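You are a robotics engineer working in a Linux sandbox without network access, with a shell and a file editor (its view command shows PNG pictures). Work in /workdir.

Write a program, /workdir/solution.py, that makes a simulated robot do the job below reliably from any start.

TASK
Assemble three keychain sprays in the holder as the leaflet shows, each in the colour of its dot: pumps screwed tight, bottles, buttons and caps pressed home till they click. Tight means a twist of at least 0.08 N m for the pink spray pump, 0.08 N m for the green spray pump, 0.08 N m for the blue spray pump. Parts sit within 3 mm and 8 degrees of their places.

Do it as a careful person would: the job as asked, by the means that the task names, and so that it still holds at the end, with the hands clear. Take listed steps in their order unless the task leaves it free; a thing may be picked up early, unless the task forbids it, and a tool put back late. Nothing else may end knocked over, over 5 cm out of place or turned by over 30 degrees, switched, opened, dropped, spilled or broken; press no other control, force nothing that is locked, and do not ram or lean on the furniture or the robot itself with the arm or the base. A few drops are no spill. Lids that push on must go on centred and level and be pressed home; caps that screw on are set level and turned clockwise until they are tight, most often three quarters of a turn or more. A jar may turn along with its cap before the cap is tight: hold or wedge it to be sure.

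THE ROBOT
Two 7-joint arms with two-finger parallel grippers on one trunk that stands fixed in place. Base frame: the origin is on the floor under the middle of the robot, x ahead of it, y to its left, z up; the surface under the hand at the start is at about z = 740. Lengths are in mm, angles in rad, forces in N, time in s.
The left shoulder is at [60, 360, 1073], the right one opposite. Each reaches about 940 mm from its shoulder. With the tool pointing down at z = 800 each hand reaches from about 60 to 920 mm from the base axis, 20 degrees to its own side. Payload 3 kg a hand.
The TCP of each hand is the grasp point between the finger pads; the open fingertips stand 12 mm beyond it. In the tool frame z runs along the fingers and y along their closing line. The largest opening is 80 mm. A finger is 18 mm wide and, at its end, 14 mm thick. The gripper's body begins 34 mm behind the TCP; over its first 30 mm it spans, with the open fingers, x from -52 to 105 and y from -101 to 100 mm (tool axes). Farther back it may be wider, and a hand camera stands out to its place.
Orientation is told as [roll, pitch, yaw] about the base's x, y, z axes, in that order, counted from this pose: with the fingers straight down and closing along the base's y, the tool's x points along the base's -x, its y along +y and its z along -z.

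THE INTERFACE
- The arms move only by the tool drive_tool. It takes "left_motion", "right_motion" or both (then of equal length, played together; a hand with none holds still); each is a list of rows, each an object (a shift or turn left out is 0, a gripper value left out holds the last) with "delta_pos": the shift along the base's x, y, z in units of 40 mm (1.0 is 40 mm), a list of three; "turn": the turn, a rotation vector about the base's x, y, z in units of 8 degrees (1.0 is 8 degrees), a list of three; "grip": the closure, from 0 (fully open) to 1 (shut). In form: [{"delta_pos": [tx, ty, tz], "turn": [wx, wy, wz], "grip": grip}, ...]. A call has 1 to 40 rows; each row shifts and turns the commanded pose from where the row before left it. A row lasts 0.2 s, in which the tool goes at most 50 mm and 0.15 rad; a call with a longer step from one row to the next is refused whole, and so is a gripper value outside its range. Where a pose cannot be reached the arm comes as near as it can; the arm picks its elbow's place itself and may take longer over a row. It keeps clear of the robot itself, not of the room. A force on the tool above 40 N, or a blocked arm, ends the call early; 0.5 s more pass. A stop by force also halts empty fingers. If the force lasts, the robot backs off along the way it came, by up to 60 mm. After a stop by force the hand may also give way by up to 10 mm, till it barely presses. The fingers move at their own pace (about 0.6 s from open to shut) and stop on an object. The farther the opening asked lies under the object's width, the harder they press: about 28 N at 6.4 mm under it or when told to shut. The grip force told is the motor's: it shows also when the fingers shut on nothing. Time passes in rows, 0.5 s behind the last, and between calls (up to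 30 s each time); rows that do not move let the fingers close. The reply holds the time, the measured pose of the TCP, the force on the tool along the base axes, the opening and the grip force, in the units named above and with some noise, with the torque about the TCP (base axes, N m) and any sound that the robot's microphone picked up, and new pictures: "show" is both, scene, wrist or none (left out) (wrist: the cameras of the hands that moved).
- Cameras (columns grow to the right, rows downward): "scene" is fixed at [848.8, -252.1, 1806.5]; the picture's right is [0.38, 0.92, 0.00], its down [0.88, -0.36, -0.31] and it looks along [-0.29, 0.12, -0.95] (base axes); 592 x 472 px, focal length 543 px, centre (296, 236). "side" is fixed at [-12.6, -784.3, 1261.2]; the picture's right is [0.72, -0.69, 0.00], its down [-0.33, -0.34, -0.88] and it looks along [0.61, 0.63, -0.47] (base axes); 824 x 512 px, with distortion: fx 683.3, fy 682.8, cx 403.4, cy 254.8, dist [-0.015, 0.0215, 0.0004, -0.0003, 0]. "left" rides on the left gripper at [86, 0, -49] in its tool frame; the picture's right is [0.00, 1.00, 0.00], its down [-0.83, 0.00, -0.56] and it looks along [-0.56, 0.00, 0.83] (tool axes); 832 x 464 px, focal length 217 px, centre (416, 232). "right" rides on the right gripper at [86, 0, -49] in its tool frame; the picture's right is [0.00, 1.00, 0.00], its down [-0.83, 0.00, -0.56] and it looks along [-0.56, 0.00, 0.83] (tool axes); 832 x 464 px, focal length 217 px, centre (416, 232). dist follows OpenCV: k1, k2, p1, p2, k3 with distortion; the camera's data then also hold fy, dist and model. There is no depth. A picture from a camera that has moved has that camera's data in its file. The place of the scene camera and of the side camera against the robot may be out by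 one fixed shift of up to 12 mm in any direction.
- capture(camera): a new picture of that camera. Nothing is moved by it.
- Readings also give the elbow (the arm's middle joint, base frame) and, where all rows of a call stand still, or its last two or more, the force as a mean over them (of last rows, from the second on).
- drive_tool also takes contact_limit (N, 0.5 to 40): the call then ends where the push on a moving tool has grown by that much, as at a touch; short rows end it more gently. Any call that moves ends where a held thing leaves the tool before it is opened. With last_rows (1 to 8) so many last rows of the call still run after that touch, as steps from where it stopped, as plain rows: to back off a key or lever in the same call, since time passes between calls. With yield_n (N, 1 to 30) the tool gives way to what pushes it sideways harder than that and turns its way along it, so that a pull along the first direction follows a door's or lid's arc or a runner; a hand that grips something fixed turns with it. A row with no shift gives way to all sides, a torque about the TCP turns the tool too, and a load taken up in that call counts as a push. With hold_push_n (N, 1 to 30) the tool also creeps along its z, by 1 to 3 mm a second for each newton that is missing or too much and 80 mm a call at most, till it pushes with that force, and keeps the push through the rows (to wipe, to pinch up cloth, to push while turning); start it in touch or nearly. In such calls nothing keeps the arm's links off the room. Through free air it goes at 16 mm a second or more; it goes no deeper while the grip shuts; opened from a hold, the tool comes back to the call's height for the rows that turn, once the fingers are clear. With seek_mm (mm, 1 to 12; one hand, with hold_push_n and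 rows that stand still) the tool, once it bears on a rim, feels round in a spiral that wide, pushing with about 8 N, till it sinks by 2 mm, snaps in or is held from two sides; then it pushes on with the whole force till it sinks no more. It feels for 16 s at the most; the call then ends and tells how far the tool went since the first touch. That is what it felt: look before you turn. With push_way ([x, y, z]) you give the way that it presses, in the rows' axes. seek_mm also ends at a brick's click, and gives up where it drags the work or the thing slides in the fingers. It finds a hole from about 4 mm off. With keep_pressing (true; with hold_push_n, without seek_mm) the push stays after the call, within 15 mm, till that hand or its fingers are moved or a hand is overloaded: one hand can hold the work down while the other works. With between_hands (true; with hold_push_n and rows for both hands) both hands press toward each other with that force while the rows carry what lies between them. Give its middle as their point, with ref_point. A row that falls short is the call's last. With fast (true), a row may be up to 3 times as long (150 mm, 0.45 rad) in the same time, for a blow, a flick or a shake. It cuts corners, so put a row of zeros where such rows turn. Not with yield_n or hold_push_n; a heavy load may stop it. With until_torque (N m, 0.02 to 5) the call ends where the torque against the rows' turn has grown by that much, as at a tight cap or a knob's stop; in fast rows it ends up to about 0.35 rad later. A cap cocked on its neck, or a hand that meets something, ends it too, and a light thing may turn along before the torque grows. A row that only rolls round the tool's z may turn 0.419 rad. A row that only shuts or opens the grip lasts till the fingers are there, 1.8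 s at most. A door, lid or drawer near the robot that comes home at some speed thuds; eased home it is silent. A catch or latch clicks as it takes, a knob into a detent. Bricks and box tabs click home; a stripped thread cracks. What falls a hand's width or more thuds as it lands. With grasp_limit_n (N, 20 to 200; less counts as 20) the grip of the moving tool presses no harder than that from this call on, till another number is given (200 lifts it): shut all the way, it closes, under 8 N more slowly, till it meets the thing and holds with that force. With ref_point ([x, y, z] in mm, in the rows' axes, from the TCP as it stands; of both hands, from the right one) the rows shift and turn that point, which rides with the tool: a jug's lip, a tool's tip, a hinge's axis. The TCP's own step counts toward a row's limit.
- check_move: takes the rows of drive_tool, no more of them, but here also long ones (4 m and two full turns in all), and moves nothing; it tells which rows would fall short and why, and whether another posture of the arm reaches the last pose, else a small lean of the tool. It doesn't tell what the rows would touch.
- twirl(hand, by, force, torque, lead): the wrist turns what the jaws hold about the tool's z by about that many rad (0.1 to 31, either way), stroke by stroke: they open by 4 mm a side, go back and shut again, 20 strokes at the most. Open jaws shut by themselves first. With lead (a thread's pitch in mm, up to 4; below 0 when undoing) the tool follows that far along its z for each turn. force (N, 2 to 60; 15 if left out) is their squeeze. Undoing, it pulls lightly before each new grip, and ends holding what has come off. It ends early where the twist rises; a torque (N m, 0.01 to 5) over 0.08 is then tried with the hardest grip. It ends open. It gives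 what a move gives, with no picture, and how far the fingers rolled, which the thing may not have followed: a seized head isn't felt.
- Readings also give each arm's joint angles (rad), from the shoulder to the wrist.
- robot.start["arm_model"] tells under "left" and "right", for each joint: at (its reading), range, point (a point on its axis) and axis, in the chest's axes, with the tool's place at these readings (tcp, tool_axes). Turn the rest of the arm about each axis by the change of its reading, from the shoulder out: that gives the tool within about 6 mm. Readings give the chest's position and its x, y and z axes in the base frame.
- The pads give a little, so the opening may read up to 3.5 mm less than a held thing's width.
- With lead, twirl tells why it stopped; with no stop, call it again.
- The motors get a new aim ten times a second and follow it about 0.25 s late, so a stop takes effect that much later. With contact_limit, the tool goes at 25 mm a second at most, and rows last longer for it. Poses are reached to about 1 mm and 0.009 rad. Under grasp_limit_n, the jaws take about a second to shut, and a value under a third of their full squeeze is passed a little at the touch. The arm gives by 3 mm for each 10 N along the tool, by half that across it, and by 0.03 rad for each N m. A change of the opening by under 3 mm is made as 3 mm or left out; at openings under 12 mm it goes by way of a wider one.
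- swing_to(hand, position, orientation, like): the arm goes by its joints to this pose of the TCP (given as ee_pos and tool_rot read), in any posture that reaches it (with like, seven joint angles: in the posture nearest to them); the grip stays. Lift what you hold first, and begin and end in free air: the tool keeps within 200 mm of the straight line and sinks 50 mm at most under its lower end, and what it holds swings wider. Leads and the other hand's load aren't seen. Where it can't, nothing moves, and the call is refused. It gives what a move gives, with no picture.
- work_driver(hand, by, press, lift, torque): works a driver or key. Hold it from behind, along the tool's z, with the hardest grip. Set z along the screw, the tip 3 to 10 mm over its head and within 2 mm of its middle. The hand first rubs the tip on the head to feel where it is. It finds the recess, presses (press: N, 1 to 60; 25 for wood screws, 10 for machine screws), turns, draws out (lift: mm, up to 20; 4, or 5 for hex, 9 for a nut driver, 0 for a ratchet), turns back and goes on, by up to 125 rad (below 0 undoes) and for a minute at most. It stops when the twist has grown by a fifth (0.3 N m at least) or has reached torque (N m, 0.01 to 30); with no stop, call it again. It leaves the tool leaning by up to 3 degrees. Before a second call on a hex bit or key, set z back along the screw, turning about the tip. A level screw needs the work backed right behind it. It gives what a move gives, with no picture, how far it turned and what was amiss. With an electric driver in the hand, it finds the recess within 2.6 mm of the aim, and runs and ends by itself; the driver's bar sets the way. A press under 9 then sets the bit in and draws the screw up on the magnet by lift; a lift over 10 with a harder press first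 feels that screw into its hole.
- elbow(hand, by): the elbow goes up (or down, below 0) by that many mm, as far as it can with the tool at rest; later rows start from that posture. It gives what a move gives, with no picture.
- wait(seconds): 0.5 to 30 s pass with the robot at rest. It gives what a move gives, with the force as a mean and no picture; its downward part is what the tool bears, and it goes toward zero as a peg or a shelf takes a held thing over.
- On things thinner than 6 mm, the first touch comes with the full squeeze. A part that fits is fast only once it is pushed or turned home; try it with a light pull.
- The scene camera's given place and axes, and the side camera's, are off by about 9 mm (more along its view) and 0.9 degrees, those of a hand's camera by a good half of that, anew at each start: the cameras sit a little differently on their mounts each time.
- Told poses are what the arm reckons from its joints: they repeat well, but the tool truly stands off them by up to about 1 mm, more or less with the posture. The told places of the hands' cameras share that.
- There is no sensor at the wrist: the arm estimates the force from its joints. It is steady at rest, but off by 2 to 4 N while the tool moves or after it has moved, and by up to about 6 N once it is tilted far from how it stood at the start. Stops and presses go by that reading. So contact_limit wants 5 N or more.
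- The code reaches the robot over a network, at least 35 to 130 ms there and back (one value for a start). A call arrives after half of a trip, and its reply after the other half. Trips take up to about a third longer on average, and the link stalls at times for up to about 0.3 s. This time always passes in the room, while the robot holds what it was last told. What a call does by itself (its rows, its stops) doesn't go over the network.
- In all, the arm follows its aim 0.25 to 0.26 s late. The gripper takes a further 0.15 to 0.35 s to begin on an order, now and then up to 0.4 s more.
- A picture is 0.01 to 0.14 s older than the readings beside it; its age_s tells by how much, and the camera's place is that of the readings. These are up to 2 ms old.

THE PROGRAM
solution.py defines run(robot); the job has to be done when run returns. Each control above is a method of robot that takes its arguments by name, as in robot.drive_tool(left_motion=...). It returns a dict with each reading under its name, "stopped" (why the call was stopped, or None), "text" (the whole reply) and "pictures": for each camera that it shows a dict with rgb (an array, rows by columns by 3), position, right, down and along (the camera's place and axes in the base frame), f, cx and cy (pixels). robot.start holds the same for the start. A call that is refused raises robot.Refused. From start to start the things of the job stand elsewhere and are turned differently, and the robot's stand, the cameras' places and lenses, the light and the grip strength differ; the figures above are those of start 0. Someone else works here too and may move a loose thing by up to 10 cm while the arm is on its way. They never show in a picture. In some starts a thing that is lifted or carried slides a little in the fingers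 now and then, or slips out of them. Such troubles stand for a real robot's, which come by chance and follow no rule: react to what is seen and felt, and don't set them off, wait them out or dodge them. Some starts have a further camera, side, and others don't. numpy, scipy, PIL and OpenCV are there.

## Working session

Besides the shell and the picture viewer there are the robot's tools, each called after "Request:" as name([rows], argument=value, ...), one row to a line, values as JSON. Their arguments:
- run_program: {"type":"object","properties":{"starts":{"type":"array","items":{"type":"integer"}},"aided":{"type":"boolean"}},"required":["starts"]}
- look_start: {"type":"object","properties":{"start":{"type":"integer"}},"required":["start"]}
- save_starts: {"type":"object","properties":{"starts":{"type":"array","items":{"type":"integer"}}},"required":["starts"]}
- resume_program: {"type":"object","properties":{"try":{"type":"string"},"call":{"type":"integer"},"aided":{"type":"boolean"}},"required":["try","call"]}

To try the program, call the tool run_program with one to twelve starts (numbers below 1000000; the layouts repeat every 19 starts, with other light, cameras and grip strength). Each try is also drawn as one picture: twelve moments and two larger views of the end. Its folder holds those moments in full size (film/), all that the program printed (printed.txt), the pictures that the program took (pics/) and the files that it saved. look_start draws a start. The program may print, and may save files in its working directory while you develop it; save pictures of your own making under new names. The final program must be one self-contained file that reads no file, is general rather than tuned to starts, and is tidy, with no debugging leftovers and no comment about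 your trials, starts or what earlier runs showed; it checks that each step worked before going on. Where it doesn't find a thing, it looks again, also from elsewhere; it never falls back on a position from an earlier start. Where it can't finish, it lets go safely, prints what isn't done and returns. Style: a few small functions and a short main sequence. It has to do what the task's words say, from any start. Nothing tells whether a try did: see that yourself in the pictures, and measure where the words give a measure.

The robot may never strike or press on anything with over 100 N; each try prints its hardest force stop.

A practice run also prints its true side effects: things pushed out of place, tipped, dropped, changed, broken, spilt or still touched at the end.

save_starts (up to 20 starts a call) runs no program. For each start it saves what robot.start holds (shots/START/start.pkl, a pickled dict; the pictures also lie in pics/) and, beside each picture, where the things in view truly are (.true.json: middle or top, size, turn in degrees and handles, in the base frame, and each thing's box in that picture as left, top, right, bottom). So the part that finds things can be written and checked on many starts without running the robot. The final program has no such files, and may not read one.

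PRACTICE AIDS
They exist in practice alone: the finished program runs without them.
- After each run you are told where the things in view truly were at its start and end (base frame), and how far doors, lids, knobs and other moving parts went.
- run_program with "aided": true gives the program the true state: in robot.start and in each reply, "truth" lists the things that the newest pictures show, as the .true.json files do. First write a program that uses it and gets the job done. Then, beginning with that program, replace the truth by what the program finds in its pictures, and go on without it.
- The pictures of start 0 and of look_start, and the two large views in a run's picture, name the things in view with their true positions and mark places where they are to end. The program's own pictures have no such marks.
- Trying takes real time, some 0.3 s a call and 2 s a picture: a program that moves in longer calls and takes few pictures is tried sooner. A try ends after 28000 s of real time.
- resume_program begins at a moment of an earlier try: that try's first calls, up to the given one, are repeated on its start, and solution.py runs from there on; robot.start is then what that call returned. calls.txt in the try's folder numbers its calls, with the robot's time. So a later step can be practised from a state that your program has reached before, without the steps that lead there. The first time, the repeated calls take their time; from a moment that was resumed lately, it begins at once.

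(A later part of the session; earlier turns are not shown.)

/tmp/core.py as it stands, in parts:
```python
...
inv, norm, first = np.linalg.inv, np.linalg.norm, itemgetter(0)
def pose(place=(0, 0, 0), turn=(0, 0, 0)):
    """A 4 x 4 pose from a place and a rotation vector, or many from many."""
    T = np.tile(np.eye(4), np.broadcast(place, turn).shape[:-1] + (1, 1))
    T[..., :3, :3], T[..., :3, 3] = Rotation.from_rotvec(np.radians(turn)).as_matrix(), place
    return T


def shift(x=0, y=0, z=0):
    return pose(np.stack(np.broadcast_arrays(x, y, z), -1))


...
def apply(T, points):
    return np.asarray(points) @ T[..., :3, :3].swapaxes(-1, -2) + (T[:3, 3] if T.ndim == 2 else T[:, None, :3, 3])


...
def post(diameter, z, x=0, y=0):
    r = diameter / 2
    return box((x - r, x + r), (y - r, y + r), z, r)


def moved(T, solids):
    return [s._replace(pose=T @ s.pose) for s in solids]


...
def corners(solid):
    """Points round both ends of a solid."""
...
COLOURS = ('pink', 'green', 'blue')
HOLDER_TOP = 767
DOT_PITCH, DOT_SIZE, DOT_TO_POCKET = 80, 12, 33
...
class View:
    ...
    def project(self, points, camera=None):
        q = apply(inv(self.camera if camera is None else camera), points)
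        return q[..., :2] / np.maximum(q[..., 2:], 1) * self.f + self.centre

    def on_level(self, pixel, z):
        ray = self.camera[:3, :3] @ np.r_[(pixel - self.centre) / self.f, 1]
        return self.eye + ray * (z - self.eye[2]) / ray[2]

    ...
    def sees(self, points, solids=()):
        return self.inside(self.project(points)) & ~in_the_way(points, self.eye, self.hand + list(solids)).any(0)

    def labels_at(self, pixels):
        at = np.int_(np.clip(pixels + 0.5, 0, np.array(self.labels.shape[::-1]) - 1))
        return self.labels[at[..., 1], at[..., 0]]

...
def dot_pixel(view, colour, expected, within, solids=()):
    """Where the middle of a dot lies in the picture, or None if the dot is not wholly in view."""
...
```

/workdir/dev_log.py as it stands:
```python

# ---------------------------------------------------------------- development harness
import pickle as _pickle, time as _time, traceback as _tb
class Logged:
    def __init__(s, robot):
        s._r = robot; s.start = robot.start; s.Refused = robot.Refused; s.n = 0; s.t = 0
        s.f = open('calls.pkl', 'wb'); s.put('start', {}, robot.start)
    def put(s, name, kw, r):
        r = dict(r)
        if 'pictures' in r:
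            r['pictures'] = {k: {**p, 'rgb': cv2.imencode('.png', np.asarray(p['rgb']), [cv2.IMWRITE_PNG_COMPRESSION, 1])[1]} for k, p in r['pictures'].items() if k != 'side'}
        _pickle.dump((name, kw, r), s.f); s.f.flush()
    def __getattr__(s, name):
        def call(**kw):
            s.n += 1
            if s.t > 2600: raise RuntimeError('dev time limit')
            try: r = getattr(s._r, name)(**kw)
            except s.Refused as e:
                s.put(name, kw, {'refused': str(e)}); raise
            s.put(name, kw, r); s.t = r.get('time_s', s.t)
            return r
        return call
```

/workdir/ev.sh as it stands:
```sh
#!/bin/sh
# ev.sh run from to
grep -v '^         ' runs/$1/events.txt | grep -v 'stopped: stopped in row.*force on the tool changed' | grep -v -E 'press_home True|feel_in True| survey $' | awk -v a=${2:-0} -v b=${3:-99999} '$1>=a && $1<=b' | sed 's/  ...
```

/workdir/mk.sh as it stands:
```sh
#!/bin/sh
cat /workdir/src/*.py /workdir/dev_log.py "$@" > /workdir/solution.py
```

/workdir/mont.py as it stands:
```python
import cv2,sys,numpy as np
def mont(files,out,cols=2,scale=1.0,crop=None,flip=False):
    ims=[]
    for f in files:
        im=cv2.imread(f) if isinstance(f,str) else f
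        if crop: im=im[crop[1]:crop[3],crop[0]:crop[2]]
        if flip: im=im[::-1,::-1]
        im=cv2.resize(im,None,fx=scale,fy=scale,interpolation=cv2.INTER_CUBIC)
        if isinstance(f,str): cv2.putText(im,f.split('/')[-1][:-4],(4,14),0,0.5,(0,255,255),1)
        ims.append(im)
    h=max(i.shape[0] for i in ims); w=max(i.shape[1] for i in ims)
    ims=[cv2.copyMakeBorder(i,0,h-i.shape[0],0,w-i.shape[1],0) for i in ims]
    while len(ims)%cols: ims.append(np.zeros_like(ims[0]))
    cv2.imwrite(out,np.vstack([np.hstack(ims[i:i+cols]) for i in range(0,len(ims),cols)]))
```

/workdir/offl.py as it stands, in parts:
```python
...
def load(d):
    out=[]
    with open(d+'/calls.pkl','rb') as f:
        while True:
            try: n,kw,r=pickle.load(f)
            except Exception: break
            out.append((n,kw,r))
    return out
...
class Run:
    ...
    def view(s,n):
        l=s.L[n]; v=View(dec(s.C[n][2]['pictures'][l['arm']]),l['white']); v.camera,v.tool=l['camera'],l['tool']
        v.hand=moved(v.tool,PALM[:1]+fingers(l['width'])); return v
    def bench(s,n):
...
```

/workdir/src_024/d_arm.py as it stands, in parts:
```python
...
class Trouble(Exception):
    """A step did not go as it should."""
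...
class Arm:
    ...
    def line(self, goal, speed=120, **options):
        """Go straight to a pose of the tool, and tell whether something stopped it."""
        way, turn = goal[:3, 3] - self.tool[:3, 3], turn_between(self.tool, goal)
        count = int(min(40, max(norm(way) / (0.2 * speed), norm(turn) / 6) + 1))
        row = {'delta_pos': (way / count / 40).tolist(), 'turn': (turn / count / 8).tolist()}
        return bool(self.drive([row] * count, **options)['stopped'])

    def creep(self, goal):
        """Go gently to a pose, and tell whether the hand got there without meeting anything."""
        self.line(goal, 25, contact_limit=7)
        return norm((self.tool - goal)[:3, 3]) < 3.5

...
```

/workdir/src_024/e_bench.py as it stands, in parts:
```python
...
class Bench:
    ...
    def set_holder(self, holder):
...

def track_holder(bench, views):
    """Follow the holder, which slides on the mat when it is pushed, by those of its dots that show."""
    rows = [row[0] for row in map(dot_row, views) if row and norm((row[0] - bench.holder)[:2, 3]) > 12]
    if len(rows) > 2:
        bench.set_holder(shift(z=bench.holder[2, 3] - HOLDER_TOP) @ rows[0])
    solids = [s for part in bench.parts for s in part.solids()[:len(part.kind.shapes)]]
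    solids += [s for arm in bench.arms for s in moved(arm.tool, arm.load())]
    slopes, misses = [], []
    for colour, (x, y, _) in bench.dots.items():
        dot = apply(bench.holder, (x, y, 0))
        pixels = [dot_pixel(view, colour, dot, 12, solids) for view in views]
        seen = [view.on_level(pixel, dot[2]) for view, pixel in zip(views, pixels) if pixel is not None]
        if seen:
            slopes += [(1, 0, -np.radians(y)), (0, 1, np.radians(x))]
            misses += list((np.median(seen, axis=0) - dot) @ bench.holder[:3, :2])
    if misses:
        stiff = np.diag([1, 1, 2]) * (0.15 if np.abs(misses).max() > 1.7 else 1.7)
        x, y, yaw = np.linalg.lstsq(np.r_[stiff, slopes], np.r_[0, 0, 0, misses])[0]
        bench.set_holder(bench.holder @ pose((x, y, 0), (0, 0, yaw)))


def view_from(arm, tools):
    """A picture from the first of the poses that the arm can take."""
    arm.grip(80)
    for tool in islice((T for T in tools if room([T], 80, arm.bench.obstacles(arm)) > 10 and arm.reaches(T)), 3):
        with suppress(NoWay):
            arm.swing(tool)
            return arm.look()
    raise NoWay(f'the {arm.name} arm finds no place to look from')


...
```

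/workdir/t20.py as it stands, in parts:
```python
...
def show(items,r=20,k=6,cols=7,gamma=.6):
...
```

View /tmp/v.png

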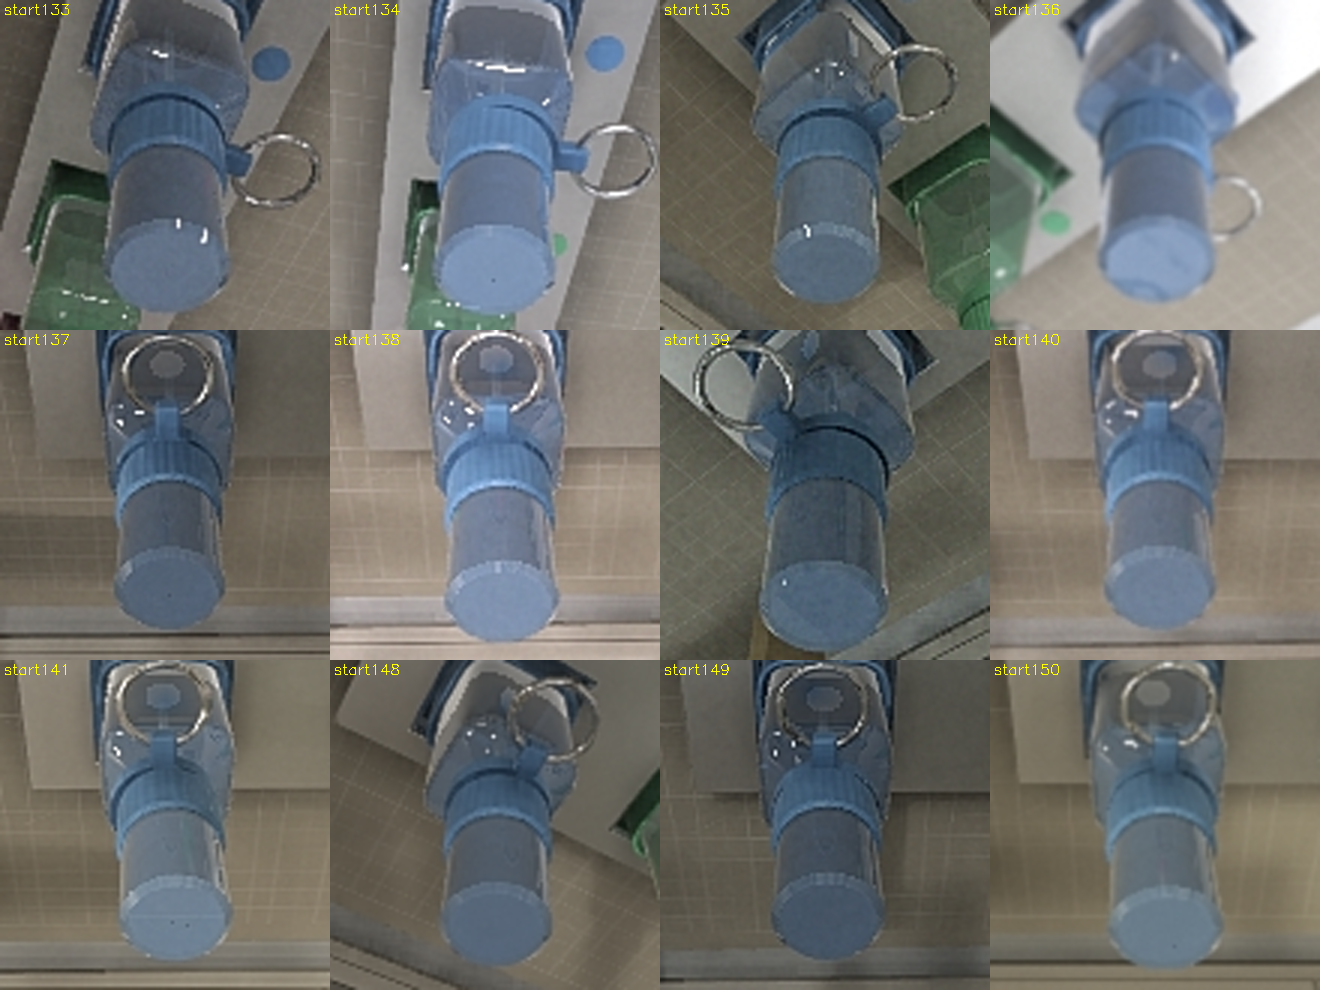

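```bash
cd /workdir; export OMP_NUM_THREADS=1 OPENBLAS_NUM_THREADS=1; cp -r src src_025; ./ev.sh 025_start134 480 520 | uniq| cut -c1-170; echo; ./ev.sh 025_start136 245 285 | uniq| cut -c1-170; echo;  ./ev.sh 025_start137 280 330 | uniq| cut -c1-170; echo; ./ev.sh 025_start140 315 345 | uniq| cut -c1-170; python cl.py 025_start140 326 336; echo; ./ev.sh 025_start133 35 55 | uniq| cut -c1-170;  python cl.py 025_start133 41 50
```

```text
 483 785 inspect green pump right err [-1.1 2.0 -0.1] tilt 90/90 
 491 797 take green pump right pass cost 3.9 w 1.5 
 499 807 measure_hold green pump right slide 17.9 d(tool) [-1.7 -0.3 -12.7] [-0.0 11.5 0.0] err [0.9 4.8 -5.2] tilt 26/39 
 500 811 TROUBLE there is no room to pass the green pump on
 506 821 lower green pump over -0.1 F [-0.9 -1.8 3.0] 
 508 824 set_down right 

 251 410 hand_over green bottle to right w 32.8 
 260 420 TROUBLE the left arm has no free way
 267 430 TROUBLE the left arm has no free way
 272 438 measure_hold green bottle right slide 2.8 d(tool) [0.4 1.0 -1.9] [-0.0 0.9 0.0] err [0.1 0.6 -0.1] tilt 1/1 
 275 444 lower green bottle over 1.2 F [-0.2 1.2 0.2] 
 276 444 heard: snap
 276 446 press True F [-3.7 -3.7 17.7] z 813.0 
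 278 448 clings green bottle False 
 280 449 fit_part DONE green bottle err [-0.2 0.9 0.1] tilt 0/0 

 284 453 measure_hold green bottle left slide 1.9 d(tool) [0.2 1.2 0.9] [-0.0 0.5 0.0] err [-1.2 -0.4 -0.5] tilt 44/45 
 292 466 hand_over green bottle to right w 32.6 
 296 471 TROUBLE the left arm has no free way
 301 477 TROUBLE the left arm has no free way
 308 486 TROUBLE the left arm has no free way
 308 486 TROUBLE the left arm finds no place to look from
 309 488 measure_hold green bottle right slide 2.4 d(tool) [0.0 0.0 0.0] [0.0 0.0 0.0] err [0.1 -0.3 1.5] tilt 0/0 
 312 493 lower green bottle over 2.9 F [-1.1 -1.1 0.5] 
 313 493 heard: snap
 313 495 press True F [-6.0 -5.3 17.8] z 813.2 
 315 497 clings green bottle False 
 317 499 fit_part DONE green bottle err [0.4 0.5 -0.3] tilt 0/0 
 324 511 inspect blue bottle left err [1.6 0.3 -0.4] tilt 90/90 

 315 509 inspect blue bottle left err [-0.9 -0.9 -0.9] tilt 91/90 
 323 520 take blue bottle left pass cost 3.4 w 35.8 
 329 527 measure_hold blue bottle left slide 1.0 d(tool) [-0.4 -0.5 -0.6] [0.0 0.5 -0.1] err [0.2 -0.3 -1.0] tilt 44/44 
 333 533 TROUBLE the fingers missed the blue bottle
 343 550 lower blue bottle over 0.4 F [-1.6 0.5 6.9] 
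 345 553 set_down left 
326 swing r to [523 -323 993] [26 -6 3] -> [523 -323.3 993.4] [26 -6 3] F[-0 -1 0] w45.6
327 swing r to [510 -71 929] [45 0 -0] -> [509.5 -71.4 929.1] [45 0 -0] F[1 -1 -1] w45.6
328 capture left
329 capture right
330 drive r 1r [0.3 16 -16 ] -> [509.8 -55.5 912.5] [45 0 -0] F[-0 -2 0] w45.6
331 drive r 7r [0.1 23.2 -23 ] contact=7 -> [509.7 -32.5 889.8] [44 -0 -0] F[1 -1 0] w45.6
332 drive r 1r grip 0 grasp_l=22 -> [509.8 -32.4 890.1] [44 -0 -0] F[1 -1 0] w36.5
333 drive r 1r grip 46 grasp_l=200 -> [509.9 -32.5 890.1] [44 -0 -0] F[1 -2 0] w45.5
334 drive r 5r [-0.2 -41.9 42.9] -> [509.4 -73.9 932.4] [44 -0 -0] F[1 1 -2] w45.5
335 swing r to [525 -324 995] [27 -7 3] -> [524.9 -323.2 995 ] [27 -8 3] F[-0 0 0] w45.5
336 swing r to [400 -564 1040] [0 -0 0] -> [399.2 -562.8 1039.8] [0 0 0] F[-1 -0 0] w45.5

 39 80 inspect green pump left err [0.2 0.5 -0.7] tilt 90/90 
 44 88 stopped: stopped in row 7 (left hand): the force on the tool passed its limit a
 49 96 take green pump left move cost 2.2 w 25.5 
 53 105 lower green pump over -0.4 F [-2.0 -0.6 4.6] 
 55 107 set_down left 
41 swing l to [733 25 806] [1 -17 -41] -> [733.5 25.2 805.5] [1 -18 -41] F[-1 -1 0] w41.0
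42 capture left
43 drive l 1r [2.3 -2.7 -11.4] -> [734.9 22.2 795 ] [1 -17 -41] F[0 -0 0] w41.0
44 drive l 7r [8.6 -5.8 -32.4] contact=7 -> [742.9 17.2 762.8] [1 -17 -41] F[0 -2 2] w41.0 STOP
45 drive l 5r [0 0 -8] contact=6 -> [742.9 17.2 762.8] [1 -17 -41] F[-0 -2 3] w41.0 STOP
46 drive l 1r [0 0 1] -> [743.1 17.3 764.1] [1 -17 -41] F[0 -2 1] w41.0
47 drive l 1r grip 0 grasp_l=200 -> [743.1 17.3 763.9] [1 -17 -41] F[0 -2 2] w25.5
48 drive l 1r [-2.9 1.7 12 ] -> [740.3 18.2 775.1] [1 -17 -41] F[1 -2 2] w25.5
49 drive l 11r [-0.1 0.8 50.8] contact=7 -> [740.6 19.3 826 ] [0 -17 -41] F[2 -2 -1] w25.5
50 swing l to [538 -229 819] [0 -16 -161] -> [536.7 -229.2 819.8] [0 -16 -160] F[0 -1 1] w25.5
```

```bash
cd /workdir; export OMP_NUM_THREADS=1 OPENBLAS_NUM_THREADS=1; cat > t60.py <<'E'
from offl import *
from collections import Counter
cnt=Counter()
for d in sorted(glob.glob('runs/'+sys.argv[1]+'_*')):
    R=Run(d)
    for n,l in R.L.items():
        if l['tags'][0] in ('put_on',):
            b=R.bench(n); v=R.view(n)
            solids = [s for part in b.parts for s in part.solids()[:len(part.kind.shapes)]]
            solids += [s for arm in b.arms for s in moved(arm.tool, arm.load())]
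            due=seen=spot=0
            for c,(x,y,_) in b.dots.items():
                dot=apply(b.holder,(x,y,0))
                vis=v.sees(dot+np.array([(8,8,0),(8,-8,0),(-8,8,0),(-8,-8,0),(0,0,0)]),solids).all()
                due+=vis
                seen+=dot_pixel(v,c,dot,12,solids) is not None
                spot+=vis and v.labels_at(v.project(dot))==COLOURS.index(c)
            cnt[l['part'].split()[1],int(due),int(seen),int(spot)]+=1
for k in sorted(cnt): print(k,cnt[k])
E
python t60.py 025; python - <<'E'
import sys; sys.path.insert(0,'/workdir')
from offl import *
C=load('runs/025_start133'); print(C[44][2]['stopped'])
E
```

```text
('bottle', 1, 1, 1) 13
('bottle', 2, 2, 2) 10
('bottle', 3, 3, 3) 13
('bumper', 1, 1, 1) 6
('bumper', 2, 1, 2) 3
('bumper', 2, 2, 2) 12
('bumper', 3, 3, 3) 17
('button', 0, 0, 0) 4
('button', 2, 2, 2) 3
('button', 3, 2, 3) 1
('button', 3, 3, 3) 30
('cap', 0, 0, 0) 17
('cap', 2, 2, 2) 2
('cap', 3, 2, 3) 1
('cap', 3, 3, 3) 16
('collar', 3, 3, 3) 36
('pump', 3, 3, 3) 36
stopped in row 7 (left hand): the force on the tool passed its limit at 40 N (the readings are from after the stop); the commanded pose is now the measured one
```

```bash
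cd /workdir; export OMP_NUM_THREADS=1 OPENBLAS_NUM_THREADS=1; python - <<'E'
p='src/e_bench.py'; s=open(p).read()
old=s[s.index('def track_holder('):s.index('def view_from(')]
new='''def track_holder(bench, views):
    """Follow the holder, which slides on the mat when it is pushed, by those of its dots that show."""
    rows = [row[0] for row in map(dot_row, views) if row and norm((row[0] - bench.holder)[:2, 3]) > 12]
    if len(rows) > 2:
        bench.set_holder(shift(z=bench.holder[2, 3] - HOLDER_TOP) @ rows[0])
    solids = [s for part in bench.parts for s in part.solids()[:len(part.kind.shapes)]]
    solids += [s for arm in bench.arms for s in moved(arm.tool, arm.load())]
    slopes, misses, in_sight = [], [], False
    for colour, (x, y, _) in bench.dots.items():
        dot = apply(bench.holder, (x, y, 0))
        in_sight |= any(view.sees(dot + corners(post(2 * DOT_SIZE, (0, 0))), solids).all() for view in views)
        pixels = [dot_pixel(view, colour, dot, 12, solids) for view in views]
        seen = [view.on_level(pixel, dot[2]) for view, pixel in zip(views, pixels) if pixel is not None]
        if seen:
            slopes += [(1, 0, -np.radians(y)), (0, 1, np.radians(x))]
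            misses += list((np.median(seen, axis=0) - dot) @ bench.holder[:3, :2])
    if misses:
        stiff = np.diag([1, 1, 2]) * (0.15 if np.abs(misses).max() > 1.7 else 1.7)
        x, y, yaw = np.linalg.lstsq(np.r_[stiff, slopes], np.r_[0, 0, 0, misses])[0]
        bench.set_holder(bench.holder @ pose((x, y, 0), (0, 0, yaw)))
    elif in_sight:
        raise Trouble('the holder is not where it was')


'''
s=s.replace(old,new); open(p,'w').write(s)
p='src/d_arm.py'; s=open(p).read()
s=s.replace("self.line(goal, 25, contact_limit=7)","self.line(goal, 16, contact_limit=7)"); open(p,'w').write(s)
E
cat > t61.py <<'E'
from offl import *
from collections import Counter
cnt=Counter()
for d in sorted(glob.glob('runs/'+sys.argv[1]+'_*')):
    R=Run(d)
    for n,l in R.L.items():
        if l['tags'][0] in ('put_on','check_seat'):
            v=R.view(n)
            for off in (0,1):
                b=R.bench(n)
                if off: b.set_holder(shift(30,25)@b.holder)
                try: track_holder(b,[v]); r='ok'
                except Trouble:
                    r='raise'
                    if not off: print(d,n,l['tags'][0],l['part'])
                cnt[off,l['tags'][0],l['part'].split()[1],r]+=1
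for k in sorted(cnt): print(k,cnt[k])
E
(python t61.py 025 > /tmp/a.txt &  python t61.py 024 > /tmp/b.txt; wait); cat /tmp/a.txt; grep -v "^(1" /tmp/b.txt
```

```text
(0, 'check_seat', 'bottle', 'ok') 36
(0, 'check_seat', 'bumper', 'ok') 36
(0, 'check_seat', 'button', 'ok') 36
(0, 'check_seat', 'cap', 'ok') 36
(0, 'check_seat', 'collar', 'ok') 36
(0, 'check_seat', 'pump', 'ok') 36
(0, 'put_on', 'bottle', 'ok') 36
(0, 'put_on', 'bumper', 'ok') 38
(0, 'put_on', 'button', 'ok') 38
(0, 'put_on', 'cap', 'ok') 36
(0, 'put_on', 'collar', 'ok') 36
(0, 'put_on', 'pump', 'ok') 36
(1, 'check_seat', 'bottle', 'ok') 2
(1, 'check_seat', 'bottle', 'raise') 34
(1, 'check_seat', 'bumper', 'ok') 4
(1, 'check_seat', 'bumper', 'raise') 32
(1, 'check_seat', 'button', 'ok') 3
(1, 'check_seat', 'button', 'raise') 33
(1, 'check_seat', 'cap', 'ok') 16
(1, 'check_seat', 'cap', 'raise') 20
(1, 'check_seat', 'collar', 'raise') 36
(1, 'check_seat', 'pump', 'ok') 33
(1, 'check_seat', 'pump', 'raise') 3
(1, 'put_on', 'bottle', 'ok') 11
(1, 'put_on', 'bottle', 'raise') 25
(1, 'put_on', 'bumper', 'raise') 38
(1, 'put_on', 'button', 'ok') 4
(1, 'put_on', 'button', 'raise') 34
(1, 'put_on', 'cap', 'ok') 15
(1, 'put_on', 'cap', 'raise') 21
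(1, 'put_on', 'collar', 'raise') 36
(1, 'put_on', 'pump', 'raise') 36
(0, 'check_seat', 'bottle', 'ok') 36
(0, 'check_seat', 'bumper', 'ok') 36
(0, 'check_seat', 'button', 'ok') 33
(0, 'check_seat', 'cap', 'ok') 33
(0, 'check_seat', 'collar', 'ok') 36
(0, 'check_seat', 'pump', 'ok') 35
(0, 'put_on', 'bottle', 'ok') 36
(0, 'put_on', 'bumper', 'ok') 36
(0, 'put_on', 'button', 'ok') 33
(0, 'put_on', 'cap', 'ok') 33
(0, 'put_on', 'collar', 'ok') 36
(0, 'put_on', 'pump', 'ok') 38
```

```bash
cd /workdir; ./mk.sh t_full.py; python lint.py
```

```text
long calibrate 25
long loose_options 33
long measure_hold 25
unused run 1760
1769 lines; 0 over 120
```

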